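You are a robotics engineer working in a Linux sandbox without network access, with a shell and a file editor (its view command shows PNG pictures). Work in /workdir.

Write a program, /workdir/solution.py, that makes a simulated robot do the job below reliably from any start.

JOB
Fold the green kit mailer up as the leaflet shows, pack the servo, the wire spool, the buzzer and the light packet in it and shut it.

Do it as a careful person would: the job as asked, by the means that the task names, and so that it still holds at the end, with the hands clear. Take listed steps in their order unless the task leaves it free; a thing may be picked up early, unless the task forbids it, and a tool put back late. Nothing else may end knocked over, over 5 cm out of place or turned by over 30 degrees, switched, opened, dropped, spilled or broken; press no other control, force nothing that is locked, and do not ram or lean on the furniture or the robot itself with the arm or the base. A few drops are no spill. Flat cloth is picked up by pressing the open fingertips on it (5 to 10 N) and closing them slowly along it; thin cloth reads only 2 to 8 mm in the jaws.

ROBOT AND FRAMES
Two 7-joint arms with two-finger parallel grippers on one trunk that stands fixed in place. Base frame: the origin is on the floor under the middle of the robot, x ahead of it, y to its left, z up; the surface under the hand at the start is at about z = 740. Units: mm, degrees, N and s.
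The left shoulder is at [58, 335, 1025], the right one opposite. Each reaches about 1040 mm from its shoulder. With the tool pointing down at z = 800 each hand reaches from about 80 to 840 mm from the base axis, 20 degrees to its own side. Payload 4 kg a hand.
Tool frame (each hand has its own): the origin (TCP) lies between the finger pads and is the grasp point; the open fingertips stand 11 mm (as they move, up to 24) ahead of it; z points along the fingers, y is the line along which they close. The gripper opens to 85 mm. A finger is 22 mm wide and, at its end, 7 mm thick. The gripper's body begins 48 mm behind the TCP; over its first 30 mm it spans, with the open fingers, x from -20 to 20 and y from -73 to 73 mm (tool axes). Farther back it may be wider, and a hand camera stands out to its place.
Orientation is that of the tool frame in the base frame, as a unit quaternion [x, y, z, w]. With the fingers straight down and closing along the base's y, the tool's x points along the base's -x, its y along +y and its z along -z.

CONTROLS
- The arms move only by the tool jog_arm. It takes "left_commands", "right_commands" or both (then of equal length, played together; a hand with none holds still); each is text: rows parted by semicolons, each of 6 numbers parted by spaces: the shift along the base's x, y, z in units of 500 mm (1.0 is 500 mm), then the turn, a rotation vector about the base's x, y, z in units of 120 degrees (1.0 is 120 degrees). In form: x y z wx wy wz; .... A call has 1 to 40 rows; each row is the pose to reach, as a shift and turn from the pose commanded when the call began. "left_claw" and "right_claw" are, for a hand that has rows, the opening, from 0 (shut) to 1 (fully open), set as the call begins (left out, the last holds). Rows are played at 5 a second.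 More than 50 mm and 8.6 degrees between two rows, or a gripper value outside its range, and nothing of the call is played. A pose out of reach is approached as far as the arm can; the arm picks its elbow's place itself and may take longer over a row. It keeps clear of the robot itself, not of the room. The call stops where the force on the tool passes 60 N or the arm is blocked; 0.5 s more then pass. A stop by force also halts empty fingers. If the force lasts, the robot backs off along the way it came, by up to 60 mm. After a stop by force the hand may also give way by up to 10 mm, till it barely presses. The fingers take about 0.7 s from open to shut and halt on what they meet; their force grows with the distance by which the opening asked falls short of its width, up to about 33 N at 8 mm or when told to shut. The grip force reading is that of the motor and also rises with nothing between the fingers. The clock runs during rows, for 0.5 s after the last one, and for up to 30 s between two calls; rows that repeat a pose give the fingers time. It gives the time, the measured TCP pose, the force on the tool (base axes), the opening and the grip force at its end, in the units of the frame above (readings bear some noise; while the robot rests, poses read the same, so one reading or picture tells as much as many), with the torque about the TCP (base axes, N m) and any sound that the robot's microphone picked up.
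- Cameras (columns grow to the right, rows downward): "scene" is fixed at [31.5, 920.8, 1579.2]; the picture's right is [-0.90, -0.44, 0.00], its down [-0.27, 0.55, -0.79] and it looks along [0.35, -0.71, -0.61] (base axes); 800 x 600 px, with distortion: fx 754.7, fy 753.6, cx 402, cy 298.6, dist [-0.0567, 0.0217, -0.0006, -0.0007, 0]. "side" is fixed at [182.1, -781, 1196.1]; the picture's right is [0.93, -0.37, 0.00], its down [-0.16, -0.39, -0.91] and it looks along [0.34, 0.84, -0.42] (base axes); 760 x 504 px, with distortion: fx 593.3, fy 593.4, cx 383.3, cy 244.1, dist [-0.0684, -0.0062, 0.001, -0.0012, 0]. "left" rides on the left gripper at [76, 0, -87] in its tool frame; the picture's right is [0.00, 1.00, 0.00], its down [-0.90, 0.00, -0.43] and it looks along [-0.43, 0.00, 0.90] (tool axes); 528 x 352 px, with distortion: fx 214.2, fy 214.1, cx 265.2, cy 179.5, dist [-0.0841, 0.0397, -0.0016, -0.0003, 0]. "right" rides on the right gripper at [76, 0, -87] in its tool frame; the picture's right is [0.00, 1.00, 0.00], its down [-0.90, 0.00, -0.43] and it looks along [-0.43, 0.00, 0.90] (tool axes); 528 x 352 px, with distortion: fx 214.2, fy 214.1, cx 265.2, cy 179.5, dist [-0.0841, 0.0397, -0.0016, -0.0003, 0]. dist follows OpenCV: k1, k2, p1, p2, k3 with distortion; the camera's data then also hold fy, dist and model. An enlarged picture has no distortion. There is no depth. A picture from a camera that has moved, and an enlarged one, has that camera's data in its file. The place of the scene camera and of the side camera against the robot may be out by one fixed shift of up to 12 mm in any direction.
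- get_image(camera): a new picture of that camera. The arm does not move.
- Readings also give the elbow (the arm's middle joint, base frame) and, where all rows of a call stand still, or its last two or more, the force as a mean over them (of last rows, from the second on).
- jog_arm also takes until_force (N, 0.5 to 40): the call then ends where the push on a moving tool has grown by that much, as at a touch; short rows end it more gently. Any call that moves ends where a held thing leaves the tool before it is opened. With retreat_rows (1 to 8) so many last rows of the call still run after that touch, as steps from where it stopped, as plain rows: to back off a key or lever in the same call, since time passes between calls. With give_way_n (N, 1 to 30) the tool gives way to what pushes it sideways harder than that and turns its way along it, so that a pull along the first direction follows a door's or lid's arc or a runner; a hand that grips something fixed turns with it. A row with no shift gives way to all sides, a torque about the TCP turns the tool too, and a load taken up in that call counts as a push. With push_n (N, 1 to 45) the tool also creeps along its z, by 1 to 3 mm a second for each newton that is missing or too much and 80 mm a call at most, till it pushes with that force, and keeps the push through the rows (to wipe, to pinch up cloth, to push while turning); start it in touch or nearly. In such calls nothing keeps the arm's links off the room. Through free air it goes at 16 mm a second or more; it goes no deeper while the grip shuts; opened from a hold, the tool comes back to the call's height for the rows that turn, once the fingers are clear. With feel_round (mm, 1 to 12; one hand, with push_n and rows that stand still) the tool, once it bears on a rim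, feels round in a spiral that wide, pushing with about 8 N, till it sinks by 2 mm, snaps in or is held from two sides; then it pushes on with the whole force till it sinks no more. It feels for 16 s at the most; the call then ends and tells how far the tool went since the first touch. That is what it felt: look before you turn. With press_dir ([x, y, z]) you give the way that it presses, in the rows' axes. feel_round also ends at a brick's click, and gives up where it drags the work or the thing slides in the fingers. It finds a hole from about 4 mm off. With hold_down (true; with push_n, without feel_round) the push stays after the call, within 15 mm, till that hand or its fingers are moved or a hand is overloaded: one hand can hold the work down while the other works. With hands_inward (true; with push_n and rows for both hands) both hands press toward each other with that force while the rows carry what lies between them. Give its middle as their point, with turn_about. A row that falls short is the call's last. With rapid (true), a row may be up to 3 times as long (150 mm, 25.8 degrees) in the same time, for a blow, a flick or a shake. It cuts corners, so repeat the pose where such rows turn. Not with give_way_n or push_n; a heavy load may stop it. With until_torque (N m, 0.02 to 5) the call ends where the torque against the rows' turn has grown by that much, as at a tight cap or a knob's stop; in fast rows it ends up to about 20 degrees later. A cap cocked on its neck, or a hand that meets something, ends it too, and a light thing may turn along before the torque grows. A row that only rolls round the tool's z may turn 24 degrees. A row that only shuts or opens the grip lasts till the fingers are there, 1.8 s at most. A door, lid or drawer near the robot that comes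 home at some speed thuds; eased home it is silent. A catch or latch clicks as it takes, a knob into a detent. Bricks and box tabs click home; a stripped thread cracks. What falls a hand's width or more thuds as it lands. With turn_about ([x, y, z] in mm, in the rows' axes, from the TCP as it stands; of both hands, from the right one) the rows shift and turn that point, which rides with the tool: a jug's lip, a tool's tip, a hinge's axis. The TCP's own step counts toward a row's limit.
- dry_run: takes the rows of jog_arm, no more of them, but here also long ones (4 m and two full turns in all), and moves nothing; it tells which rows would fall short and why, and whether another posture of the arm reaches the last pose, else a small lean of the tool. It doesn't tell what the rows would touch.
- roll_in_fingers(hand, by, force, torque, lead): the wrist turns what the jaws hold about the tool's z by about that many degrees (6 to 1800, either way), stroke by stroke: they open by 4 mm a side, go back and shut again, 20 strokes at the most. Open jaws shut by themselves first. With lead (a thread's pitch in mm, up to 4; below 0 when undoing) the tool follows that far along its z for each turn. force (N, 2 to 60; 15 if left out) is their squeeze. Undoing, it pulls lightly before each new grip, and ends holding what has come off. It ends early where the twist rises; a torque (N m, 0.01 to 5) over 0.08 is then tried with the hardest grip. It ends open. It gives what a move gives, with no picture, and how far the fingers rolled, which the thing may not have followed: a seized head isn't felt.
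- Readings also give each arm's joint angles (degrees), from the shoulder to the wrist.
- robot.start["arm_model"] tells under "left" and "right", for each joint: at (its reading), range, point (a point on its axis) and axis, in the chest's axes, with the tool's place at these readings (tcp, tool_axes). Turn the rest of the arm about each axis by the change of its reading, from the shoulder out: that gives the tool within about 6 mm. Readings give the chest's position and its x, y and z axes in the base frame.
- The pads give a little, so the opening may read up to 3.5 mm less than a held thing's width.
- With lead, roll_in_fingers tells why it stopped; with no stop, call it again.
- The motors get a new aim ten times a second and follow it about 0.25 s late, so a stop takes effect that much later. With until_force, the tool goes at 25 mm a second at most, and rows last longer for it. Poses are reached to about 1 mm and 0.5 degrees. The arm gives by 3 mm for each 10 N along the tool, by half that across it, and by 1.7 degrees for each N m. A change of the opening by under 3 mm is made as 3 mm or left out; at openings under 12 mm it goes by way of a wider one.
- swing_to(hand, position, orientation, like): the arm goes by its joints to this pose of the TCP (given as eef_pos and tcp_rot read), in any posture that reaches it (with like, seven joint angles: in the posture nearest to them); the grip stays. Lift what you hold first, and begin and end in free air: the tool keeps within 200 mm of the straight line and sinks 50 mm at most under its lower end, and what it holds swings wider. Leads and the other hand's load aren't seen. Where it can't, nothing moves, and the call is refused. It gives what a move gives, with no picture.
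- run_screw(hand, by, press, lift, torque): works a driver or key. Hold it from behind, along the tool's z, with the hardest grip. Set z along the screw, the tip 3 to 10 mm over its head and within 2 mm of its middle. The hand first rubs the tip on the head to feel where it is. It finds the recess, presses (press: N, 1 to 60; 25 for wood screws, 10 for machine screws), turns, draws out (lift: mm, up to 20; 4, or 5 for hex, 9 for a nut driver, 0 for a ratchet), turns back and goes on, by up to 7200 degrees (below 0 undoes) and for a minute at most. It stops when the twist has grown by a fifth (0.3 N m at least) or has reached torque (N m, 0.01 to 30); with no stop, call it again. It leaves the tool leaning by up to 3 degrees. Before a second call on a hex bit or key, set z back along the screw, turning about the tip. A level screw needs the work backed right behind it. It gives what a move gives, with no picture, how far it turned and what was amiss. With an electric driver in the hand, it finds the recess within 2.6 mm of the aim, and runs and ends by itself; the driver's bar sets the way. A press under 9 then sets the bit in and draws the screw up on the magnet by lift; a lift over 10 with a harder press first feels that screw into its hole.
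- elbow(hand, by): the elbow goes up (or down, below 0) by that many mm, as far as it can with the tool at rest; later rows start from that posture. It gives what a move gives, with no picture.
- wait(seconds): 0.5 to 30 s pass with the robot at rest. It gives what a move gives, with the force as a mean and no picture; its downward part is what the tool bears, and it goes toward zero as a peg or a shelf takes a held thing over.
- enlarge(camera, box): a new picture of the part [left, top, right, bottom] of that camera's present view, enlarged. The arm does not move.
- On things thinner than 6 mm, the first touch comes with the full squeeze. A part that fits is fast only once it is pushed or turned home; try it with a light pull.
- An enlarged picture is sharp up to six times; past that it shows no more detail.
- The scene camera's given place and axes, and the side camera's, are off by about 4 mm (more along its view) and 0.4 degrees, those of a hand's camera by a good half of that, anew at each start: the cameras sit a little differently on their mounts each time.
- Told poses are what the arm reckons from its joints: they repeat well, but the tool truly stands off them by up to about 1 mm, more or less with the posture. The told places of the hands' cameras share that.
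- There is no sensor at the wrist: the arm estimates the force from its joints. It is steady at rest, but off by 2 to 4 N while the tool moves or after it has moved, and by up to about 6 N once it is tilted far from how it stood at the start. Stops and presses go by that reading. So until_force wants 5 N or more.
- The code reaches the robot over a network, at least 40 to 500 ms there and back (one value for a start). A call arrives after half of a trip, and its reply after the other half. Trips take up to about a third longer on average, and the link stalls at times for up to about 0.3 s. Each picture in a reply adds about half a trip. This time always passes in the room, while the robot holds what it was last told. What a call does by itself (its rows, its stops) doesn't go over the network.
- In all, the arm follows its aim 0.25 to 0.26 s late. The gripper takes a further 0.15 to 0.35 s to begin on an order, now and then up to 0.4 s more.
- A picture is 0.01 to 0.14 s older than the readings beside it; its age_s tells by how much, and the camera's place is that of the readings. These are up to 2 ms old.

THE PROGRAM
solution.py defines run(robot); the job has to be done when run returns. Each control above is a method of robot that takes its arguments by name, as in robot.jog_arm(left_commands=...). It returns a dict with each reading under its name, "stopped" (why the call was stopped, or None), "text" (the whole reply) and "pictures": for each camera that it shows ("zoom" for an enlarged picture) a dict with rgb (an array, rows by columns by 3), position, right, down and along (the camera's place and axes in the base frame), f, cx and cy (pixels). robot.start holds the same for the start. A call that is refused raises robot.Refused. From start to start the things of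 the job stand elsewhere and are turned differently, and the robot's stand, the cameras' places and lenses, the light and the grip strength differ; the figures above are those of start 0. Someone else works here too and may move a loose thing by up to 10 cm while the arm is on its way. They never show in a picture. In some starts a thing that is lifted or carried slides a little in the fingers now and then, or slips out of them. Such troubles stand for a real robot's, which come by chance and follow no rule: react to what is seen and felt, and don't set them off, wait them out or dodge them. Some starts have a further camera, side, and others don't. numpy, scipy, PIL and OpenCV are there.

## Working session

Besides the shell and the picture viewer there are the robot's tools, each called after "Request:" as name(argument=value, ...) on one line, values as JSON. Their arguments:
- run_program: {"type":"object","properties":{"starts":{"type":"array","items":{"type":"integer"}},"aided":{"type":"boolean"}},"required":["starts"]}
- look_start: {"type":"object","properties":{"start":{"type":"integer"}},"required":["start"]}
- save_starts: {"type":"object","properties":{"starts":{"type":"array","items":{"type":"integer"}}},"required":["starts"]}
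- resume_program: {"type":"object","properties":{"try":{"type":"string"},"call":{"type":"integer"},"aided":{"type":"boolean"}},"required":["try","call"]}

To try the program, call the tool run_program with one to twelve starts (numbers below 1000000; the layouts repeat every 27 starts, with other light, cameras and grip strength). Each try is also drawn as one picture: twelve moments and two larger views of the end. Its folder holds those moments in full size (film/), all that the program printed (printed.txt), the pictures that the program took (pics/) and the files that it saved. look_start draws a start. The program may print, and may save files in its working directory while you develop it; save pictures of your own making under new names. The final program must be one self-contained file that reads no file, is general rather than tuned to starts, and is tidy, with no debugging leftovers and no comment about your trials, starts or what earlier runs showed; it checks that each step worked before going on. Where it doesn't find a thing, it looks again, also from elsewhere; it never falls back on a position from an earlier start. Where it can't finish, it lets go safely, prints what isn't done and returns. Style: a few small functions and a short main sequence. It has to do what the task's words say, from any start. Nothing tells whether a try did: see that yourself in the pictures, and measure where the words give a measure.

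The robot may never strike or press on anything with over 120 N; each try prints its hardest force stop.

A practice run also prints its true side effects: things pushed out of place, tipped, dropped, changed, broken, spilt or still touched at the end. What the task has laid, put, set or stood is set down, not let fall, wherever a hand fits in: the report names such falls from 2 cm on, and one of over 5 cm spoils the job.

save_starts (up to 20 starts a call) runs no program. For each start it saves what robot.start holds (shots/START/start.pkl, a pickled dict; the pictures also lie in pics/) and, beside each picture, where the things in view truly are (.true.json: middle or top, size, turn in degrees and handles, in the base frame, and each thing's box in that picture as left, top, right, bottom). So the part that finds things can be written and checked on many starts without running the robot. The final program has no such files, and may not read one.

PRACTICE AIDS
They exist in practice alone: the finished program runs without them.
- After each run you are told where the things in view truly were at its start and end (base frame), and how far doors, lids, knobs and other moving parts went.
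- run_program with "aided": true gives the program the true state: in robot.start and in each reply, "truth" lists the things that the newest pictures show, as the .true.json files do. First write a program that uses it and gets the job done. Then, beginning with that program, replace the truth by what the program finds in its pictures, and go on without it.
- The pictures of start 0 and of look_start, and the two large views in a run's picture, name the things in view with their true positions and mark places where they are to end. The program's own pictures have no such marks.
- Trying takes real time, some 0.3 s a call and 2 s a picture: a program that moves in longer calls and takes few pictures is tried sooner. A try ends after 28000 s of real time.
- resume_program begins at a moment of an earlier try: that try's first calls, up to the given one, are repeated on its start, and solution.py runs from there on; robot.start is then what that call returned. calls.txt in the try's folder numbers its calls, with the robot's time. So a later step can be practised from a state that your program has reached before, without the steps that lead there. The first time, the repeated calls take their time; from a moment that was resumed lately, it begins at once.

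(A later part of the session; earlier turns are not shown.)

```bash
cd /workdir; ls; ls runs | tail -20; wc -l src/*; cat src/a_motion.py
```

```text
build.sh
exp.py
fake.py
jl.py
last.sh
lib0.py
lib1.py
lib2.py
mont.py
ortho.py
pics
runs
shots
solution.py
src
start0
steps.py
steps_a.py
steps_b.py
t_truth.py
tl.sh
034_start24
035_start24
036_start24
037_start24
038_start0
038_start2
038_start21
038_start24
038_start4
038_start7
039_start24
040_start0
040_start13
040_start24
040_start7
041_start0
042_start0
042_start13
042_start24
042_start7
  188 src/a_motion.py
   52 src/aided.py
  450 src/c_steps.py
   35 src/dev.py
  725 total
"""Fold the green kit mailer, pack the four parts and shut it.

Lengths are mm, angles degrees. The box frame has its origin on the table under the middle of the
mailer's floor, u towards the lid, v to the left and z up. Each hand works in its own mirror image
of that frame (w points to the hand's own side), so one routine serves both sides of the box.
"""
import re

import cv2
import numpy as np
from scipy.spatial.transform import Rotation

TABLE = 740.0
TIP = 24.0          # shut fingertips, ahead of the TCP
CARD = 2.7          # thickness of the card
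HINGE = 56.5        # front and back creases, from the middle of the floor
WALL = 63.5         # height of a wall
LID = 109.0         # depth of the lid
DOWN = Rotation.from_quat([0, 1, 0, 0])
ELBOW_OUT = [-20, 30, -50, 85, 24, 75, 146]     # posture that leaves the wrist room to turn inwards


class Failed(Exception):
    """A step could not be completed."""


def vec(*values):
    return np.array(values, float)


def sin(degrees):
    return np.sin(np.radians(degrees))


def cos(degrees):
    return np.cos(np.radians(degrees))


def about(axis, degrees):
    return Rotation.from_euler(axis, degrees, degrees=True)


AHEAD, OUT, UP = np.eye(3)


# ---------------------------------------------------------------- moving the hands

def tool_axes(angles):
    """Tool x, y and z in a hand's frame for (yaw, lean to its own side, tilt away from the robot)."""
    yaw, lean, tilt = angles
    return (about('zyx', [yaw, tilt, -lean]) * DOWN).as_matrix().T


def shortening(gap):
    """How far the fingertips draw back as the jaws open."""
    return 13 * (gap / 85) ** 2.3


def pad_at(point, angles, gap, side):
    """Hand pose that puts the inner tip edge of the finger on `side` at `point`."""
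    _, y, z = tool_axes(angles)
    return np.r_[point - np.sign(y @ side) * y * gap / 2 + z * shortening(gap), angles]


class Hand:
    """One arm. Its pose is (u, w, z, yaw, lean, tilt) of the shut fingertips."""

    def __init__(self, rig, name):
        self.rig, self.name = rig, name
        self.side = 1 if name == 'left' else -1
        self.yaw = 0.0
        self.aim = self.measured()

    def reading(self, key):
        return self.rig.reply[self.name + '_' + key]

    def measured(self):
        return vec(*self.reading('eef_pos')), Rotation.from_quat(self.reading('tcp_rot'))

    def to_base(self, pose):
        turn = about('zyx', [self.side * pose[3], pose[5], -self.side * pose[4]])
        turn = self.rig.turn * turn * DOWN
        return self.rig.to_base(pose[:3] * [1, self.side, 1]) - turn.apply([0, 0, TIP]), turn

    def pose(self, actual=False):
        place, turn = self.measured() if actual else self.aim
        tip = self.rig.to_box(place + turn.apply([0, 0, TIP])) * [1, self.side, 1]
        yaw, tilt, lean = (self.rig.turn.inv() * turn * DOWN.inv()).as_euler('zyx', degrees=True)
        yaw = self.yaw + (self.side * yaw - self.yaw + 180) % 360 - 180
        return np.r_[tip, yaw, -self.side * lean, tilt]

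    def give(self):
        """How far the arm is pushed off its aim."""
        return (self.pose(actual=True) - self.pose())[:3]

    def force(self):
        return np.linalg.norm(self.reading('force'))

    def gap(self):
        return self.reading('finger_gap')

    def rows(self, way, step):
        """Cut waypoints into rows; a short waypoint keeps the angles that it leaves out."""
        rows, last = [], self.pose()
        for point in way:
            point = np.r_[point, last[len(point):]]
            change = point - last
            count = max(np.linalg.norm(change[:3]) / step, np.abs(change[3:]).sum() / 8.3, 1)
            count = int(np.ceil(count - 1e-6))
            rows += [last + change * k / count for k in range(1, count + 1)]
            last = point
        return rows

    def text(self, rows):
        place, turn = self.aim
        steps = [np.r_[(p - place) / 500, (t * turn.inv()).as_rotvec(degrees=True) / 120]
                 for p, t in map(self.to_base, rows)]
        return ';'.join(' '.join('%.5f' % x for x in row) for row in steps)

    def swing(self, like):
        """Take the posture nearest to these joint angles, with the tool where it is."""
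        place, turn = self.aim
        try:
            self.rig.reply = self.rig.robot.swing_to(
                hand=self.name, position=list(place), orientation=list(turn.as_quat()), like=like)
        except self.rig.robot.Refused:
            return
        self.aim = self.measured()
        trace(self.rig, [self], None)  #dev

    def go(self, *way, gap=None, **options):
        return self.rig.go({self: way}, gap, **options)


class Rig:
    """The robot, and what is known of the mailer."""

    def __init__(self, robot):
        self.robot, self.reply = robot, robot.start
        self.place = vec(400, 0, 0)         # x, y and yaw of the box frame
        self.clicks = 0
        self.hands = self.left, self.right = Hand(self, 'left'), Hand(self, 'right')

    @property
    def turn(self):
        return about('z', self.place[2])

    def to_base(self, point):
        return self.turn.apply(point) + [*self.place[:2], TABLE]

    def to_box(self, point):
        return self.turn.inv().apply(np.subtract(point, [*self.place[:2], TABLE]))

    def other(self, hand):
        return self.right if hand is self.left else self.left

    def wait(self, seconds):
        self.reply = self.robot.wait(seconds=seconds)

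    def go(self, ways, gap=None, step=35, fast=False, carrying=False):
        """Play each hand's waypoints together. Returns False if a carried part was lost on the way."""
        rows = {hand: hand.rows(way, 65 if fast else step) for hand, way in ways.items()}
        count = max(map(len, rows.values()))
        rows = {hand: r + r[-1:] * (count - len(r)) for hand, r in rows.items()}
        call = {hand.name + '_commands': hand.text(r[:40]) for hand, r in rows.items()}
        if gap is not None:
            call.update({hand.name + '_claw': min(gap, 85) / 85 for hand in rows})
        self.reply = self.robot.jog_arm(**call, **({'rapid': True} if fast else {}))
        self.clicks += len(re.findall('click', self.reply['text']))
        stopped, done = self.reply['stopped'], min(count, 40)
        if stopped:
            found = re.search(r'stopped in row (\d+)', self.reply['text'])
            done = int(found[1]) if found else done
        for hand, r in rows.items():
            short = hand.name + ' hand out of reach' in self.reply['text']
            hand.aim = hand.measured() if stopped or short else hand.to_base(r[done - 1])
            hand.yaw = r[done - 1][3]
        trace(self, rows, stopped)  #dev
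        if stopped and 'left the tool' not in self.reply['text']:
            raise Failed('the hand was stopped: %s' % stopped)
        if stopped and carrying:
            return False
        if stopped or done < count:
            rest = {hand: r[min(done, count - 1):] for hand, r in rows.items()}
            return self.go(rest, None, step, fast, carrying)
        return True
```

```bash
cd /workdir; cat src/c_steps.py
```

```text
# ---------------------------------------------------------------- common moves

PARK = vec(-10, 255, 160)                   # beside the box, clear of the raised lid
VIEW = np.r_[PARK, 0, 35, 0]                # there, with the camera on the box
VIEW_POSTURE = [-58, 54, -80, 116, 30, 50, 146]


def travel(hand, pose, gap=None, height=150):
    """Rise, cross over and stop above `pose`."""
    now = hand.pose()
    pose = np.r_[pose, now[len(pose):]]
    over = np.r_[pose[:2], max(height, pose[2]), pose[3:]]
    start = vec(*now[:2], max(over[2], now[2]))
    hand.go(start, start, over, over, pose, gap=gap, fast=True)


def park(*hands, angles=VIEW[3:], gap=None):
    """Go out to the side, and undo any drift of the elbow there."""
    def way(now):
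        return vec(now[0], max(PARK[1], now[1]), max(now[2], 60)), PARK, np.r_[PARK, angles]

    hands[0].rig.go({hand: way(hand.pose()) for hand in hands}, gap, fast=True)
    for hand in hands:
        if angles[0] == 0 and abs(hand.reading('joint angles')[2] - VIEW_POSTURE[2]) > 15:
            hand.swing(VIEW_POSTURE)


def withdraw(hand, distance):
    """Waypoints that draw the hand back along its fingers."""
    now = hand.pose(actual=True)
    along = tool_axes(now[3:])[2]
    return now[:3] - along * 6, now[:3] - along * distance


def press(hand, pose, depth, gap, height=150):
    """Come in along the fingers until they touch at `pose`, then bear down by `depth`."""
    along = tool_axes(pose[3:])[2]
    travel(hand, np.r_[pose[:3] - along * 70, pose[3:]], gap, height)
    if pose[3] <= 180 and hand.reading('joint angles')[2] > -10:
        hand.swing([10, 45, -45, 100, 30, 50, 115 - pose[3]])
    down = (along * [0.55, 0.55, 0] - UP) * depth
    touch = pose[:3]
    hand.go(touch - along * 12, touch - along * 2, touch + down / 2, touch + down, touch + down)
    if hand.force() < depth:
        raise Failed('the %s hand found nothing to hold down' % hand.name)


def hold(hand, u, w, angles, gap, depth, height=150):
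    """Pin flat card to the table with the fingertips."""
    x, y, z = tool_axes(angles)
    lift = CARD + abs(x[2]) * 11 + abs(y[2]) * (5 + gap / 2)
    press(hand, np.r_[vec(u, w, lift) + z * shortening(gap), angles], depth, gap, height)


def insist(hand, tries):
    """Make up for the arm's give, so that the finger really gets to where it was sent."""
    goal = hand.pose()[:3]
    for _ in range(tries):
        missing = goal - hand.pose(actual=True)[:3]
        if np.linalg.norm(missing) < 2 or hand.force() > 32:
            return
        further = hand.pose()[:3] + 0.8 * missing
        hand.go(further, further, step=4)


def slide(rig, x, y, u, w):
    """Slide the blank to (x, y), square to the robot, with a fingertip of each hand on it."""
    hands = rig.hands
    above = vec(u, w, max(hand.pose()[2] for hand in hands), 0, 0, 0)
    rig.go({hand: (above, above, vec(u, w, 30), vec(u, w, 30)) for hand in hands}, gap=0, fast=True)
    rig.go({hand: [vec(u, w, z) for z in (12, 4, -4, -4)] for hand in hands})
    shift, turn = rig.to_box(vec(x, y, TABLE)) * 1.18, -rig.place[2] * 1.18    # the fingers creep on the card
    parts = np.linspace(0, 1, int(max(abs(turn) / 3.5, np.linalg.norm(shift) / 15)) + 2)[1:]

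    def finger(hand, part):
        point = shift * part + about('z', turn * part).apply([u, w * hand.side, -4])
        return np.r_[point * [1, hand.side, 1], hand.side * turn * part]

    rig.go({hand: [finger(hand, part) for part in (*parts, 1)] for hand in hands})
    rig.go({hand: (finger(hand, 1)[:3] + UP * 10, finger(hand, 1)[:3] + UP * 74) for hand in hands})
    rig.place = vec(x, y, 0)
    park(*hands)


def pry(hand, edge, top, rest, preload=9, height=70):
    """Lift a flat panel by its cut edge with one finger pad, so that it stays a little off the table.

    edge(angle, out, up) is the hand's pose at the edge. Returns the table's height as the finger felt it.
    """
    for _ in range(4):
        travel(hand, edge(0, 9, 25), 85, height)
        hand.go(*[edge(0, 9, z) for z in (10, 3, -2, -2)])
        level = hand.pose(actual=True)[2] - edge(0, 0, 0)[2] - 0.5
        hand.go(edge(0, 4, level - 1.5), edge(0, -preload, level - 1.5), edge(0, -preload, level - 4.5),
                edge(0, -preload, level - 4.5), step=4)
        hand.go(*[edge(angle, -preload, level) for angle in np.linspace(0, top, 9)])
        note(hand.rig, 'pried')  #dev
        if np.linalg.norm(hand.give()[:2]) > 1.7:
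            back = [edge(angle, -preload, level) for angle in np.linspace(top, rest, 5)[1:]]
            hand.go(*back, edge(rest, 0, level), edge(rest, 10, level))
            return level
        hand.go(edge(top, 5, 15))
        preload += 1
    raise Failed('a panel could not be lifted off the table')


# ---------------------------------------------------------------- front and back walls

def past_upright(angle):
    """Where a fingertip, level with the hinge's axis at 0, bears on a wall that is bent past upright."""
    reach = np.interp(angle, (90, 125, 158), (51, 56, 48))
    return HINGE + reach * cos(angle) + CARD / 2 * sin(angle) + 11, reach * sin(angle) - CARD / 2 * cos(angle)


def overbend(hand, on_wall):
    """Bend a wall far enough that it springs back to upright."""
    hand.go(*[on_wall(angle) for angle in (90, 100, 110, 120, 130, 137, 143, 149, 153, 153)])
    insist(hand, 3)
    note(hand.rig, 'overbent')  #dev
    hand.rig.wait(5)
    hand.go(*[on_wall(angle) for angle in (145, 130, 115, 100, 90, 80)])


def raise_front(rig):
    holder, hand, w = rig.left, rig.right, 25
    hold(holder, 14, 15, (180, 0, 25), 85, 17)
    see(hand)

    def edge(angle, out, up):
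        point = vec(-HINGE - (WALL + out) * cos(angle), w, (WALL + out) * sin(angle) + up)
        return pad_at(point, (90, 0, -2.5), 85, -AHEAD)

    def under(angle):
        return vec(-HINGE - (WALL - 3) * cos(angle) - 12.4, w, max(3, WALL * sin(angle) - 12))

    def on_wall(angle):
        u, z = past_upright(angle)
        return vec(-u, w, z)

    hand.go(vec(-80, 200, 130, 90, 0, 0), fast=True)
    pry(hand, edge, 35, 12)
    hand.go(edge(12, 10, 40), vec(-142, w, 45, 0, 0, -8), gap=0)
    hand.go(vec(-140, w, 3), *[under(angle) for angle in (13, 20, 28, 36, 45, 55, 65, 77, 90)], step=12)
    overbend(hand, on_wall)
    hand.go(vec(-95, w, 55), vec(-95, w, 100), vec(-70, 200, 130))
    park(hand)
    holder.go(*withdraw(holder, 130))


def lift_lid(rig):
    """Raise the back wall by the lid's wing, with the wing's far edge between the open fingers."""
    holder, hand = rig.left, rig.right
    hold(holder, -8, -15, (0, 0, -12), 85, 16, height=125)
    see(hand)

    def wing(angle, out, up, deep=0, sag=None):
        slope = angle + (np.interp(angle, (0, 30, 90, 130), (0, 13, 13, 5)) if sag is None else sag)
        u, z = HINGE + WALL * cos(angle) + 92.5 * cos(slope), WALL * sin(angle) + 92.5 * sin(slope) + up
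        deep = deep and np.interp(angle, (9, 40, 90, 125), (deep, 20, 20, 55))
        yaw = np.interp(angle, (0, 35, 80), (110, 106, 90))
        if slope < 90:
            point = vec(u, 114, z - deep) + vec(sin(yaw), -cos(yaw), 0) * out
        else:
            point = vec(u - deep * cos(slope), np.interp(angle, (90, 125), (114, 104)), z - deep * sin(slope))
        return pad_at(point, (yaw, np.interp(angle, (40, 80), (0.9, 15)), 2.4), 85, AHEAD)

    def fork(angle, sag=None, out=None):
        return wing(angle, np.interp(angle, (25, 55), (-4, 0)) if out is None else out, level, 15, sag)

    hand.go(vec(120, 230, 130, 110, 0, 0), fast=True)
    level = pry(hand, wing, 35, 9, preload=6, height=100)
    hand.go(fork(9, 0, 8), fork(9, 0, 1), fork(9, 0), fork(9, 0),
            *[fork(angle, min(13, (angle - 9) * 0.8)) for angle in range(12, 41, 4)],
            *[fork(angle) for angle in range(45, 71, 5)])
    note(rig, '70')  #dev
    lowered = [fork(60, 10), fork(50, 6), fork(42, 3), fork(34, 0)]
    hand.go(*lowered, fork(34, 0, 5))
    holder.go(*withdraw(holder, 90), vec(-30, 100, 100), vec(-20, 203, 100, 0, 0, 0))
    hold(holder, 0, 203, (270, 8, 0), 60, 16, height=100)
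    note(rig, 'switched')  #dev
    hand.go(*lowered[::-1], *[fork(angle) for angle in (70, 78, 86, 94, 102, 110, 118, 126, 133, 133)])
    note(rig, '133')  #dev
    hand.go(*[fork(angle) for angle in (120, 108, 96, 84, 72, 62)], wing(62, 0, 50), vec(150, 230, 200))


def raise_back(rig):
    holder, hand = rig.left, rig.right
    lift_lid(rig)
    park(hand, gap=0)
    see(hand)

    def on_wall(angle):
        u, z = past_upright(angle)
        return vec(u, 30, z, 180, 0, np.interp(angle, (95, 135), (24, 8)))

    hand.go(vec(165, 240, 130, 180, 0, 24), fast=True)
    hand.go(vec(165, 30, 55), vec(130, 30, 50), vec(100, 30, 50), on_wall(80))
    overbend(hand, on_wall)
    hand.go(vec(110, 30, 55), vec(120, 260, 80))
    holder.go(*withdraw(holder, 110))
    park(*rig.hands)


# ---------------------------------------------------------------- ears and side walls

def hold_floor(hand):
    park(hand, angles=(270, 12, -8), gap=0)
    hold(hand, -2, 50, (270, 12, -8), 0, 14, height=100)


def let_go(hand):
    hand.go(*withdraw(hand, 105))
    park(hand)


def sweep(hand, hinge, end, start, top, dwell):
    """Push a panel that swings on an upright crease from `start` to `top` degrees with a leaning finger."""
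    def finger(angle, out=0):
        along, normal = vec(-end * sin(angle), cos(angle), 0), vec(end * cos(angle), sin(angle), 0)
        standoff = CARD / 2 + out + abs(normal[0]) * 11 + abs(normal[1]) * 5.3
        tilt = np.interp(angle, (90, 150), (0, -8)) if hinge[2] > WALL else 0
        return np.r_[hinge + along * np.interp(angle, (0, 90), (40, 35)) + normal * standoff, 0, 45, tilt]

    first = finger(start, 8)
    clear = np.r_[first[:3] + [0, 85, 55], 0, 45, 0]
    hand.go(vec(hand.pose()[0], *clear[1:]), clear, gap=0, fast=True)
    hand.go(first[:3] + [0, 40, 5], first, *[finger(angle) for angle in np.arange(start, top, 12)], finger(top))
    note(hand.rig, 'swept')  #dev
    hand.rig.wait(dwell)
    away = finger(60)[:3] + [0, 64, 64]
    hand.go(*[finger(angle) for angle in np.arange(top - 15, 60, -15)], finger(60), away)


def fold_ears(hand):
    see(hand)
    for end in (-1, 1):
        sweep(hand, vec(end * 58.5, 95, 10), end, -42, 147, 3)
    park(hand)


def raise_side(hand):
    """Pry the inner wall off the table, get a finger under it and swing the side up."""
    see(hand)

    def edge(angle, out, up):
        return pad_at(vec(0, 165 + (WALL + out) * cos(angle), (WALL + out) * sin(angle) + up), (0, 2.5, 0), 85, OUT)

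    def under(w, z, tilt=0):
        return pad_at(vec(0, w, z), (0, 45, tilt), 85, OUT)

    def arc(angle):
        reach = np.interp(angle, (60, 112), (109, 104))
        return under(98.5 + reach * cos(angle), 1.4 + reach * sin(angle), np.interp(angle, (30, 70), (0, -8)))

    pry(hand, edge, 42, 15, preload=7, height=100)
    hand.go(edge(15, 14, 10), under(245, 25), under(240, 7), under(226, 7), under(217, 7), under(208, 8))
    hand.go(*[arc(angle) for angle in (*range(8, 49, 6), *range(49, 113, 7))])
    note(hand.rig, 'side')  #dev
    hand.go(*[arc(angle) for angle in range(105, 41, -9)], under(215, 110), under(235, 120))
    park(hand)


def roll_side(hand):
    """Curl the inner wall over and down with the inner finger, and squeeze until its tabs click home."""
    rig = hand.rig
    see(hand)

    def over(w, z):
        return pad_at(vec(0, w, z), (0, 45, -8), 62, -OUT)

    def astride(z, lean, gap):
        return pad_at(vec(0, 100.5, z), (0, lean, -8), gap, OUT)

    hand.go(over(200, 130), over(200, 110), over(190, 88), gap=62)
    hand.go(over(150, 90), over(130, 98), over(110, 103), over(88, 104), over(68, 99), astride(47, 45, 62), step=12)
    for z, lean, gap in ((44, 37, 57), (41.6, 28, 52), (38, 18, 47), (35, 8, 42), (30, 2, 36), (25, 0, 30), (24, 0, 22)):
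        hand.go(astride(z, lean, gap), astride(z, lean, gap), gap=gap)
    hand.go(*[astride(24, 0, 10)] * 5, gap=0)
    note(rig, 'squeezed')  #dev
    hand.go(*[astride(24, 0, 10)] * 4, gap=35)
    hand.go(*withdraw(hand, 90))
    park(hand)


def fold_sides(rig):
    left, right = rig.hands
    for holder, steps in ((left, [fold_ears]), (right, [fold_ears, raise_side]),
                          (left, [raise_side, roll_side]), (right, [roll_side])):
        hold_floor(holder)
        for step in steps:
            step(rig.other(holder))
        let_go(holder)


# ---------------------------------------------------------------- packing

PARTS = {   # width between the jaws, height, place in the box (u, v), tilt that clears the lid
    'servo': (41, 19, (24, -31), -17),
    'wire spool': (48, 20, (24, 29), -17),
    'buzzer': (42, 17, (-22, 37), -4),
    'light packet': (70, 18, (-23, -27), -4),
}


def grip_pose(hand, point, yaw, tilt):
    """Pose with the jaws along `yaw` and the hand tilted about that line."""
    angles = (about('z', yaw) * about('y', tilt)).as_euler('zyx', degrees=True)
    return np.r_[point, yaw + (angles[0] - yaw + 180) % 360 - 180, -angles[2], angles[1]]


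def grasp(hand, name, tilt, height):
    """Close the fingers on a part where it is last seen. Returns the pose of the grasp, or None on a miss."""
    width = PARTS[name][0]
    low = 4 + 11 * sin(-tilt) - shortening(width)
    place, yaw = locate(hand, name)
    for _ in range(3):
        grip = grip_pose(hand, vec(*place[:2], low), yaw, tilt)
        travel(hand, grip + np.r_[UP * 55, 0, 0, 0], width + 22, height)
        expected, (place, yaw) = place, locate(hand, name)
        if np.linalg.norm(place - expected) < 15:
            break
    grip = grip_pose(hand, vec(*place[:2], low), yaw, tilt)
    hand.go(grip + np.r_[UP * 40, 0, 0, 0], grip[:3] + UP * 20, grip, grip)
    hand.go(*[grip] * 4, gap=width - 14)
    if width - 6 < hand.gap() < width + 16:
        return grip
    hand.go(grip, grip, grip[:3] + UP * 100, gap=width + 22)
    return None


def carry(hand, name, target, tilt, height):
    """Pick a part up and set it down at `target` with the jaws along w. Returns whether it got there."""
    grip = grasp(hand, name, tilt, height)
    if grip is None:
        return False
    held = hand.gap()
    end = grip_pose(hand, vec(*target[:2], grip[2] + target[2] + 0.3), 0, tilt)
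    over = vec(*(end[:3] - tool_axes(end[3:])[2] * 25)[:2], height)
    side = np.r_[end[0] - 20, max(grip[1], 200), height, end[3:]]
    kept = hand.go(grip[:3] + UP * 10, vec(*grip[:2], height), side, over, carrying=True)
    kept = kept and hand.gap() > held - 5 and hand.go(end[:3] + UP * 30, end[:3] + UP * 8, end, end, carrying=True)
    now = hand.pose()
    hand.go(now, now, now, gap=held + 9)
    hand.go(now[:3] + UP * 25, vec(*(over if kept else now)[:2], max(height, now[2] + 25)))
    note(hand.rig, name)  #dev
    return kept


def pack(rig):
    for name, (_, _, (u, v), tilt) in PARTS.items():
        hand = rig.left if rig.to_box(rig.parts[name])[1] > 0 else rig.right
        for _ in range(3):
            see(hand)
            done = carry(hand, name, vec(u, v * hand.side, CARD), tilt, 100)
            park(hand)
            if done:
                break


# ---------------------------------------------------------------- the lid

def hold_rim(hand):
    """Press on top of a side wall with the inner finger, leaving the way free for the lid."""
    press(hand, pad_at(vec(-15, 99, 66), (0, 20, 0), 85, -OUT), 10, 85, 130)


def lid_point(rig, lean, along=LID):
    """A point on the lid when it leans forward of upright by `lean`."""
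    back = rig.angles['back']
    return vec(HINGE + WALL * cos(back) - along * sin(lean), 0, CARD / 2 + WALL * sin(back) + along * cos(lean))


def lid_lean(rig):
    return rig.angles['back'] + rig.angles['lid'] - 90


def fold_wing(hand):
    rig = hand.rig
    see(hand)
    sweep(hand, lid_point(rig, lid_lean(rig), 46) + OUT * 86.5, 1, -8, 168, 4)
    park(hand)


def crease_flap(hand):
    """Pinch the tuck flap from above and bend it forward."""
    rig = hand.rig
    see(hand)
    start = lid_lean(rig)

    def pinch(lean, flap, along=21):
        return np.r_[lid_point(rig, lean) + vec(-along * sin(flap), 20, along * cos(flap)), 90, 0, -flap]

    high = pinch(start, start, 85)
    hand.go(vec(*PARK[:2], high[2]), np.r_[high[0], 200, high[2:]], high, high, gap=45, fast=True)
    hand.go(pinch(start, start, 45), pinch(start, start))
    hand.go(*[pinch(start, start)] * 4, gap=0)
    bend = [pinch(start + (-18 - start) * part, start + (62 - start) * part) for part in np.linspace(0, 1, 12)]
    hand.go(*bend)
    note(rig, 'creased')  #dev
    hand.go(*[pinch(-18 + 12 * part, 62 - 24 * part) for part in np.linspace(0, 1, 4)])
    hand.go(*[pinch(-6, 38)] * 3, pinch(-6, 38, 85), gap=45)
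    park(hand)


def shut_lid(hand):
    """Steer the flap in behind the front wall with one finger; the other finger then presses the lid home."""
    rig, gap, w = hand.rig, 50, 20
    see(hand)
    lean, flap = lid_lean(rig), rig.angles['flap']

    def on_flap(lean, flap, out=0):
        heading = lean + flap
        tilt = np.interp(heading, (35, 105, 140, 165), (15, 0, -12, -16))
        normal = vec(cos(heading), 0, sin(heading))
        out += CARD / 2 + 7 * max(0, sin(90 - tilt - heading))
        point = lid_point(rig, lean) + 32 * vec(-sin(heading), 0, cos(heading)) + normal * out + OUT * w
        return pad_at(point, (90, 0, tilt), gap, -AHEAD)

    def on_lid(lean, along, tilt):
        point = lid_point(rig, lean, along) + vec(cos(lean), 0, sin(lean)) * CARD / 2 + OUT * w
        return pad_at(point, (90, 0, tilt), gap, AHEAD)

    high = on_flap(lean, flap, 10) + np.r_[UP * 50, 0, 0, 0]
    hand.go(vec(*PARK[:2], high[2]), np.r_[high[0], 200, high[2:]], high, high, gap=gap, fast=True)
    path = [(lean + 15, flap + 20), (20, 85), (40, 98), (52, 105), (58, 106)]
    hand.go(on_flap(lean, flap, 10), on_flap(lean, flap))
    for angles in path + [(62, 105), (66, 104)]:
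        hand.go(on_flap(*angles), step=8)
        note(rig, 'shutting')  #dev
    peek(rig)  #dev
    hand.go(on_lid(68, 68, -8), on_lid(76, 78, 0), step=5)
    note(rig, 'entered')  #dev
    hand.go(on_lid(85, 84, 0), on_lid(93, 85, 0), on_lid(93, 85, 0), step=5)
    note(rig, 'pressed')  #dev
    peek(rig)  #dev
    rig.wait(8)
    hand.go(*withdraw(hand, 90))
    park(hand)


def close_box(rig):
    left, right = rig.hands
    for holder, steps in ((right, [fold_wing]), (left, [fold_wing, crease_flap, shut_lid])):
        see(holder)
        hold_rim(holder)
        for step in steps:
            step(rig.other(holder))
        let_go(holder)
```

```bash
cd /workdir; cat src/dev.py src/aided.py; cat tl.sh; cat build.sh
```

```text
import pickle
KEYS = {'front wall':'front','back wall':'back','lid':'lid','tuck flap':'flap'}
def log(*a): open('log.txt','a').write(' '.join(str(x) for x in a)+'\n')
def trace(rig, rows, stopped):
    import sys
    f=sys._getframe(2)
    while f.f_code.co_name=='go': f=f.f_back
    extra=[l for l in rig.reply['text'].split('\n') if not l.startswith(('left_','right_','chest','time_s')) and 'joints allow' not in l and 'stops so far' not in l and l.strip()]
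    big=any(np.linalg.norm(h.give())>3 and h.force()<4 for h in rows)
    log('!' if extra or big else '.','%.0f'%rig.reply['time_s'],f.f_code.co_name,*['%s %s F%s e%s g%.0f j%s'%(h.name[0],' '.join('%.1f'%x if i<3 else '%.0f'%x for i,x in enumerate(h.pose(True))),
        np.round(rig.turn.inv().apply(h.reading('force'))*[1,h.side,1]).astype(int),np.round(h.give(),1),h.gap(),np.round(h.reading('joint angles')).astype(int)) for h in rows],*[e[:200] for e in extra])
TRUTH={'ang':{}, 'items':{}, 'box':None}
def note(rig, name='', reply=None):
    o=[]; fresh={}
    for t in (reply or rig.reply).get('truth') or []:
        n=t['name']
        if n=='green kit mailer': TRUTH['box']=fresh['box']=t; o.insert(0,'box %d %d yaw %d'%(*t['centre'][:2],t['yaw']+90)+(' tilt %d'%t['tilt'] if t['tilt'] else ''))
        elif n.startswith('green') and 'now' in t:
            k=''.join(w[0] for w in n.split()[3:]).upper(); TRUTH['ang'][k]=fresh[k]=t['now']
            if abs(t['now'])>2: o.append('%s %.0f'%(k,t['now']))
        elif n in PARTS:
            TRUTH['items'][n]=fresh[n]=t
            p=rig.to_box(t['centre'])
            if abs(p[1])<120 or n==name: o.append('%s(%d %d %d)'%(n[:3],*p))
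    log('T','%.0f'%rig.reply['time_s'],name,':','; '.join(o)); return fresh
COUNT=[0]
def keep(rig, name, reply, key):
    COUNT[0]+=1; p=dict(reply['pictures'][key]); fresh=note(rig,name,reply); n='s%02d_%s'%(COUNT[0],name.replace(' ','_'))
    cv2.imwrite(n+'.png',p['rgb'][:,:,::-1])
    pickle.dump(dict(pic=p,truth=fresh,ang=dict(TRUTH['ang']),place=rig.place.copy(),angles=dict(getattr(rig,'angles',{})),tool={h.name:(h.measured()[0],h.measured()[1].as_matrix(),h.gap()) for h in rig.hands}),open(n+'.pkl','wb'))
def peek(rig, name='peek'):
    cam='side' if 'side' in CAMS else 'scene'; p=CAMS[cam]
    d=rig.to_base(vec(0,0,70))-p['position']; z=d@p['along']; u=p['cx']+p['f']*(d@p['right'])/z; v=p['cy']+p['f']*(d@p['down'])/z; w=190*p['f']/z; H,W=p['rgb'].shape[:2]
    keep(rig,name,rig.robot.enlarge(camera=cam,box=[int(max(0,u-w)),int(max(0,v-w*H/W)),int(min(W,u+w)),int(min(H,v+w*H/W))]),'zoom')
CAMS={}
def adopt(rig):
    t=TRUTH['box']; rig.place=vec(*t['centre'][:2],t['yaw']+90); a=TRUTH['ang']
    rig.angles={'back':a.get('BW',0),'lid':a.get('L',0),'flap':a.get('TF',0)}
    rig.parts={n:vec(*t['centre']) for n,t in TRUTH['items'].items()}
def see(hand,name='see'):
    keep(hand.rig,name+'_'+hand.name[0],hand.rig.robot.get_image(camera=hand.name),hand.name)
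    if name=='see': adopt(hand.rig)
def locate(hand,name):
    rig=hand.rig
    t=TRUTH['items'][name]; p=rig.to_box(t['centre'])*[1,hand.side,1]
    if np.linalg.norm(hand.pose()[:2]-p[:2])>60: travel(hand,vec(p[0],p[1],130,0,0,0),85,130)
    see(hand,'over '+name)
    t=TRUTH['items'][name]; p=rig.to_box(t['centre'])*[1,hand.side,1]
    if name in ('wire spool','buzzer'): return p,0
    yaw=(hand.side*(t['yaw']-rig.place[2])+90+30)%180-30
    return p,yaw
def ready(rig):
    for hand in rig.hands:
        if hand.reading('joint angles')[6] < 0:
            rig.reply=rig.robot.swing_to(hand=hand.name,position=[480,260*hand.side,1020],orientation=[0,1,0,0],like=ELBOW_OUT)
            hand.aim=hand.measured(); trace(rig,[hand],None)
    rig.place=vec(400,0,0)
    rig.go({h:(vec(60,170,330,0,0,0),) for h in rig.hands},gap=0,fast=True)
    for h in rig.hands: see(h,'start')
    adopt(rig)
def clear(rig,x):
    for name in PARTS:
        p=rig.parts[name]
        if abs(p[1])<(320 if p[0]<560 else 230):
            hand=rig.left if p[1]>0 else rig.right
            spots=[vec(sx,hand.side*sy,749) for sy in (355,440) for sx in (380,470,560)]
            spots=[s for s in spots if all(np.linalg.norm(s-q)>90 for n,q in rig.parts.items() if n!=name)]
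            s=min(spots,key=lambda s:np.linalg.norm(s-p))
            keepplace=rig.place; rig.place=vec(s[0],0,0)
            for _ in range(3):
                if carry(hand,name,vec(0,abs(s[1]),0),0,50): break
            rig.parts[name]=s
            rig.place=keepplace
def run(robot):
    rig=Rig(robot); CAMS.update(robot.start['pictures']); note(rig,'start')
    ready(rig); x=float(np.clip(rig.place[0]+10-1.3*abs(rig.place[2]),325,415))
    clear(rig,x)
    for _ in range(3):
        slide(rig,x,0,0,150)
        for h in rig.hands: see(h)
        if abs(rig.place[0]-x)<15 and abs(rig.place[1])<15 and abs(rig.place[2])<4: break
    raise_front(rig); raise_back(rig)
    see(rig.left)
    if rig.place[0]<405: slide(rig,450,0,-5,195); see(rig.left)
    fold_sides(rig); peek(rig)
    pack(rig); peek(rig)
    close_box(rig); rig.wait(3); peek(rig); see(rig.left); see(rig.right)
# tl.sh RUNDIR pattern [width]: T and ! lines (or lines matching pattern)
grep -E "${2:-^[T!]}" /workdir/runs/$1/log.txt | sed 's/ j\[[^]]*\]//g; s/\.0\b//g; s/\[ */[/g; s/  */ /g; s/\. / /g; s/\.\]/]/g' | cut -c1-${3:-170}
cd /workdir; cat "$@" > solution.py; python3 -m pyflakes solution.py 2>/dev/null | head; python3 -c "import ast;ast.parse(open('solution.py').read())"; date
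```

```bash
cd /workdir; ls runs/042_start7; ./tl.sh 042_start7 '.' 190 | awk '$2>330 && $2<540'
```

```text
calls.txt
film
film.png
log.txt
pics
printed.txt
s01_start_l.pkl
s01_start_l.png
s02_start_r.pkl
s02_start_r.png
s03_over_wire_spool_l.pkl
s03_over_wire_spool_l.png
s04_over_wire_spool_l.pkl
s04_over_wire_spool_l.png
s05_over_buzzer_r.pkl
s05_over_buzzer_r.png
s06_over_buzzer_r.pkl
s06_over_buzzer_r.png
s07_over_light_packet_r.pkl
s07_over_light_packet_r.png
s08_over_light_packet_r.pkl
s08_over_light_packet_r.png
s09_see_l.pkl
s09_see_l.png
s10_see_r.pkl
s10_see_r.png
s11_see_r.pkl
s11_see_r.png
s12_see_r.pkl
s12_see_r.png
s13_see_r.pkl
s13_see_r.png
s14_see_l.pkl
s14_see_l.png
s15_see_l.pkl
s15_see_l.png
s16_see_r.pkl
s16_see_r.png
s17_see_l.pkl
s17_see_l.png
s18_see_l.pkl
s18_see_l.png
s19_see_r.pkl
s19_see_r.png
s20_see_r.pkl
s20_see_r.png
s21_see_l.pkl
s21_see_l.png
s22_peek.pkl
s22_peek.png
s23_see_l.pkl
s23_see_l.png
s24_over_servo_l.pkl
s24_over_servo_l.png
s25_over_servo_l.pkl
s25_over_servo_l.png
s26_see_l.pkl
s26_see_l.png
s27_over_wire_spool_l.pkl
s27_over_wire_spool_l.png
s28_over_wire_spool_l.pkl
s28_over_wire_spool_l.png
s29_see_r.pkl
s29_see_r.png
s30_over_buzzer_r.pkl
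s30_over_buzzer_r.png
s31_over_buzzer_r.pkl
s31_over_buzzer_r.png
s32_see_r.pkl
s32_see_r.png
s33_over_light_packet_r.pkl
s33_over_light_packet_r.png
s34_over_light_packet_r.pkl
s34_over_light_packet_r.png
s35_peek.pkl
s35_peek.png
s36_see_r.pkl
s36_see_r.png
s37_see_l.pkl
s37_see_l.png
s38_see_l.pkl
s38_see_l.png
s39_see_r.pkl
s39_see_r.png
s40_see_r.pkl
s40_see_r.png
s41_see_r.pkl
s41_see_r.png
s42_peek.pkl
s42_peek.png
s43_peek.pkl
s43_peek.png
s44_peek.pkl
s44_peek.png
s45_see_l.pkl
s45_see_l.png
s46_see_r.pkl
s46_see_r.png
solution.py
T 333 swept : box 453 0 yaw 0; LBE 145; RFE 84; RBE 82; LFE 84; FW 82; BW 89
T 341 see_l : box 453 1 yaw 0; RFE 84; RBE 82; FW 82; BW 88; LFE 84
T 351 pried : box 453 1 yaw 0; LIW 24; LWT 14; RFE 84; RBE 82; FW 82; LBE 83; BW 88; LFE 84
T 360 side : box 454 1 yaw 0; RFE 84; LIW 22; RBE 82; FW 82; BW 87; LWT 31
T 389 see_r : box 454 -1 yaw 0; LFE 84; LBE 83; LOW 43; FW 82; BW 87; LWT 12; LIW 9; RFE 84
T 399 pried : box 455 -1 yaw 0; RIW 25; RWT 14; LFE 84; LBE 83; LOW 43; FW 82; RBE 82; RFE 84; BW 87
T 407 side : box 455 -1 yaw 0; LFE 84; LBE 83; RIW 23; LOW 43; FW 82; BW 86; RWT 31; LWT 12
T 411 see_r : box 455 -1 yaw 0; LFE 84; LBE 83; LOW 43; FW 82; BW 86; LWT 12; LIW 9; RIW 9
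T 428 squeezed : box 456 -3 yaw 0; RIW 110; ROW 90; RWT 70; RFE 90; RBE 90; LFE 84; LBE 83; LOW 43; FW 84; BW 85
T 459 see_l : box 457 -2 yaw 0; RIW 104; ROW 90; RFE 90; RWT 75; RBE 90; FW 84; BW 85; LIW 7
T 477 squeezed : box 458 0 yaw 0; LIW 110; LOW 90; LWT 70; LFE 90; RIW 103; LBE 90; ROW 90; RFE 90; RWT 76; RBE 90
T 494 peek : box 458 0 yaw 0; LWT 49; LIW 64; RWT 76; LOW 51; LFE 84; ROW 90; LBE 83; RFE 90
T 494 see_l : box 458 0 yaw 0; LWT 49; LIW 64; RWT 76; LOW 51; LFE 84; ROW 90; LBE 83; RFE 90
T 498 over servo_l : box 458 0 yaw 0; RWT 76; ROW 90; RFE 90; RIW 103; RBE 90; LWT 49
T 501 over servo_l : box 458 0 yaw 0; RWT 76; ROW 90; RFE 90; RIW 103; RBE 90; LWT 49; LOW 51; LIW 64
T 514 servo : box 457 -4 yaw 1; ser(23 -34 12); RWT 76; BW 85; RIW 103; RBE 90; ROW 90; FW 83; RFE 90
T 518 see_l : box 457 -4 yaw 1; ser(23 -34 12); LWT 49; LIW 64; RWT 76; LOW 51; ROW 90; RFE 90; RIW 103; LFE 84
T 521 over wire spool_l : box 457 -4 yaw 1; ser(23 -30 12); RWT 76; ROW 90; RFE 90; RIW 103; RBE 90; LWT 49; LIW 64; LOW 51
T 524 over wire spool_l : box 457 -4 yaw 1; ser(23 -30 12); RWT 76; ROW 90; RFE 90; RIW 103; RBE 90; LWT 49; LOW 51; LIW 64; LFE 84
! 528 grasp l -68.3 360.4 23.3 -0 -0 -17 F[0 -1 0] e[0 0 0] g70 left hand out of reach, approached as far as the arm can: row 3 (row 3: joint 4 at its end (1 is at the shoulder); short by 21
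! 529 grasp l -68.2 360.4 14.4 -0 0 -16 F[-1 0 2] e[0 0 0] g48 left hand out of reach, approached as far as the arm can: row 1 (row 1: joint 4 at its end (1 is at the shoulder); short by 11 
! 538 carry l 25.2 23.9 23.2 0 -2 -17 F[0 0 0] e[1.2 -5.1 16.5] g58
```

```bash
cd /workdir; for s in 7 13 0 24; do echo == $s; ./tl.sh 042_start$s 'roll_side|squeezed|side :|see_' 200 | awk '$2>330 && $2<500' | cut -c1-170; done | head -120
```

```text
== 7
T 341 see_l : box 453 1 yaw 0; RFE 84; RBE 82; FW 82; BW 88; LFE 84
T 360 side : box 454 1 yaw 0; RFE 84; LIW 22; RBE 82; FW 82; BW 87; LWT 31
T 389 see_r : box 454 -1 yaw 0; LFE 84; LBE 83; LOW 43; FW 82; BW 87; LWT 12; LIW 9; RFE 84
T 407 side : box 455 -1 yaw 0; LFE 84; LBE 83; RIW 23; LOW 43; FW 82; BW 86; RWT 31; LWT 12
T 411 see_r : box 455 -1 yaw 0; LFE 84; LBE 83; LOW 43; FW 82; BW 86; LWT 12; LIW 9; RIW 9
T 428 squeezed : box 456 -3 yaw 0; RIW 110; ROW 90; RWT 70; RFE 90; RBE 90; LFE 84; LBE 83; LOW 43; FW 84; BW 85
T 459 see_l : box 457 -2 yaw 0; RIW 104; ROW 90; RFE 90; RWT 75; RBE 90; FW 84; BW 85; LIW 7
T 477 squeezed : box 458 0 yaw 0; LIW 110; LOW 90; LWT 70; LFE 90; RIW 103; LBE 90; ROW 90; RFE 90; RWT 76; RBE 90
T 494 see_l : box 458 0 yaw 0; LWT 49; LIW 64; RWT 76; LOW 51; LFE 84; ROW 90; LBE 83; RFE 90
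== 13
T 346 side : box 451 1 yaw 0; RFE 83; LIW 22; RBE 81; FW 83; BW 84; LWT 32
T 376 see_r : box 451 1 yaw 0; LFE 84; LBE 81; LOW 43; FW 83; BW 84; LWT 13; LIW 9; RFE 83
T 394 side : box 451 0 yaw 0; LFE 84; RIW 23; LBE 81; LOW 43; FW 83; BW 83; RWT 31; LWT 13
T 399 see_r : box 452 0 yaw 0; LFE 84; LBE 81; LOW 43; FW 83; BW 83; LWT 13; LIW 9; RIW 9
T 415 squeezed : box 453 -2 yaw 0; RIW 110; RWT 70; ROW 90; RFE 90; RBE 90; LFE 84; LBE 81; LOW 43; FW 84; BW 84
T 445 see_l : box 453 -1 yaw 0; RIW 105; ROW 90; RFE 90; RWT 74; RBE 90; FW 83; BW 84; LIW 8
T 462 squeezed : box 454 2 yaw 0; LIW 110; LOW 90; LWT 70; LFE 90; RIW 105; LBE 90; ROW 90; RFE 90; RWT 74; RBE 90
T 480 see_l : box 454 1 yaw 0; LWT 49; LIW 64; RWT 74; LOW 51; LFE 84; LBE 82; ROW 90; RFE 90
== 0
T 355 see_r : box 418 -15 yaw 5; LFE 86; LBE 89; LOW 44; FW 82; BW 72; LWT 10; LIW 10; LLW 55; RFE 83
T 375 side : box 419 -16 yaw 5; LFE 86; RIW 28; LBE 89; LOW 44; FW 82; BW 72; RWT 24; LWT 10; LIW 10
T 380 see_r : box 419 -16 yaw 5; LFE 86; LBE 89; LOW 44; FW 82; BW 72; LWT 10; LIW 10; LLW 55; RIW 12
T 399 squeezed : box 420 -18 yaw 5; RIW 113; RWT 35; ROW 90; RFE 89; RBE 89; LFE 86; LBE 89; LOW 44; FW 82; BW 74
! 401 roll_side r 0.5 86.6 31.8 0 1 -9 F[0 -2 3] e[0.5 -8.9 7.9] g36
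T 432 see_l : box 421 -18 yaw 5; RFE 84; RBE 86; ROW 51; FW 82; RIW 65; BW 75; RWT 30; LIW 9
T 452 squeezed : box 422 -16 yaw 5; LIW 112; LWT 32; LOW 89; LFE 89; LBE 89; RFE 84; ROW 50; RBE 86; FW 81; RIW 65
T 472 see_l : box 422 -16 yaw 5; LWT 31; RWT 30; LIW 64; RIW 65; LLW 61; LOW 51; ROW 50; LFE 86; RFE 84
== 24
T 356 see_l : box 447 0 yaw 2; RFE 86; RBE 83; FW 81; BW 88; LFE 85
T 375 side : box 448 0 yaw 2; RFE 86; LIW 23; RBE 83; FW 81; BW 87; LWT 31
T 405 see_r : box 449 0 yaw 2; LFE 85; LBE 84; LOW 44; FW 81; BW 87; LWT 12; LIW 10; RFE 86
T 426 side : box 449 -1 yaw 2; LFE 85; LBE 84; RIW 25; LOW 44; FW 81; BW 86; RWT 30; LWT 12
T 430 see_r : box 449 -1 yaw 2; LFE 85; LBE 84; LOW 44; FW 81; BW 86; LWT 12; LIW 9; RIW 10
! 449 roll_side r 0.9 92.1 25.3 0 -0 -8 F[1 2 1] e[0 0 0] g9 stopped in row 3 (right hand): the held thing left the tool; the commanded pose is now the measured one
T 450 squeezed : box 451 2 yaw 2; RIW 111; RWT 69; ROW 90; RFE 90; RBE 90; LFE 84; LBE 84; LOW 43; FW 83; BW 85
! 453 roll_side r 0.7 92.1 25.4 0 0 -8 F[1 -1 -2] e[0.7 -3.4 1.5] g35
```

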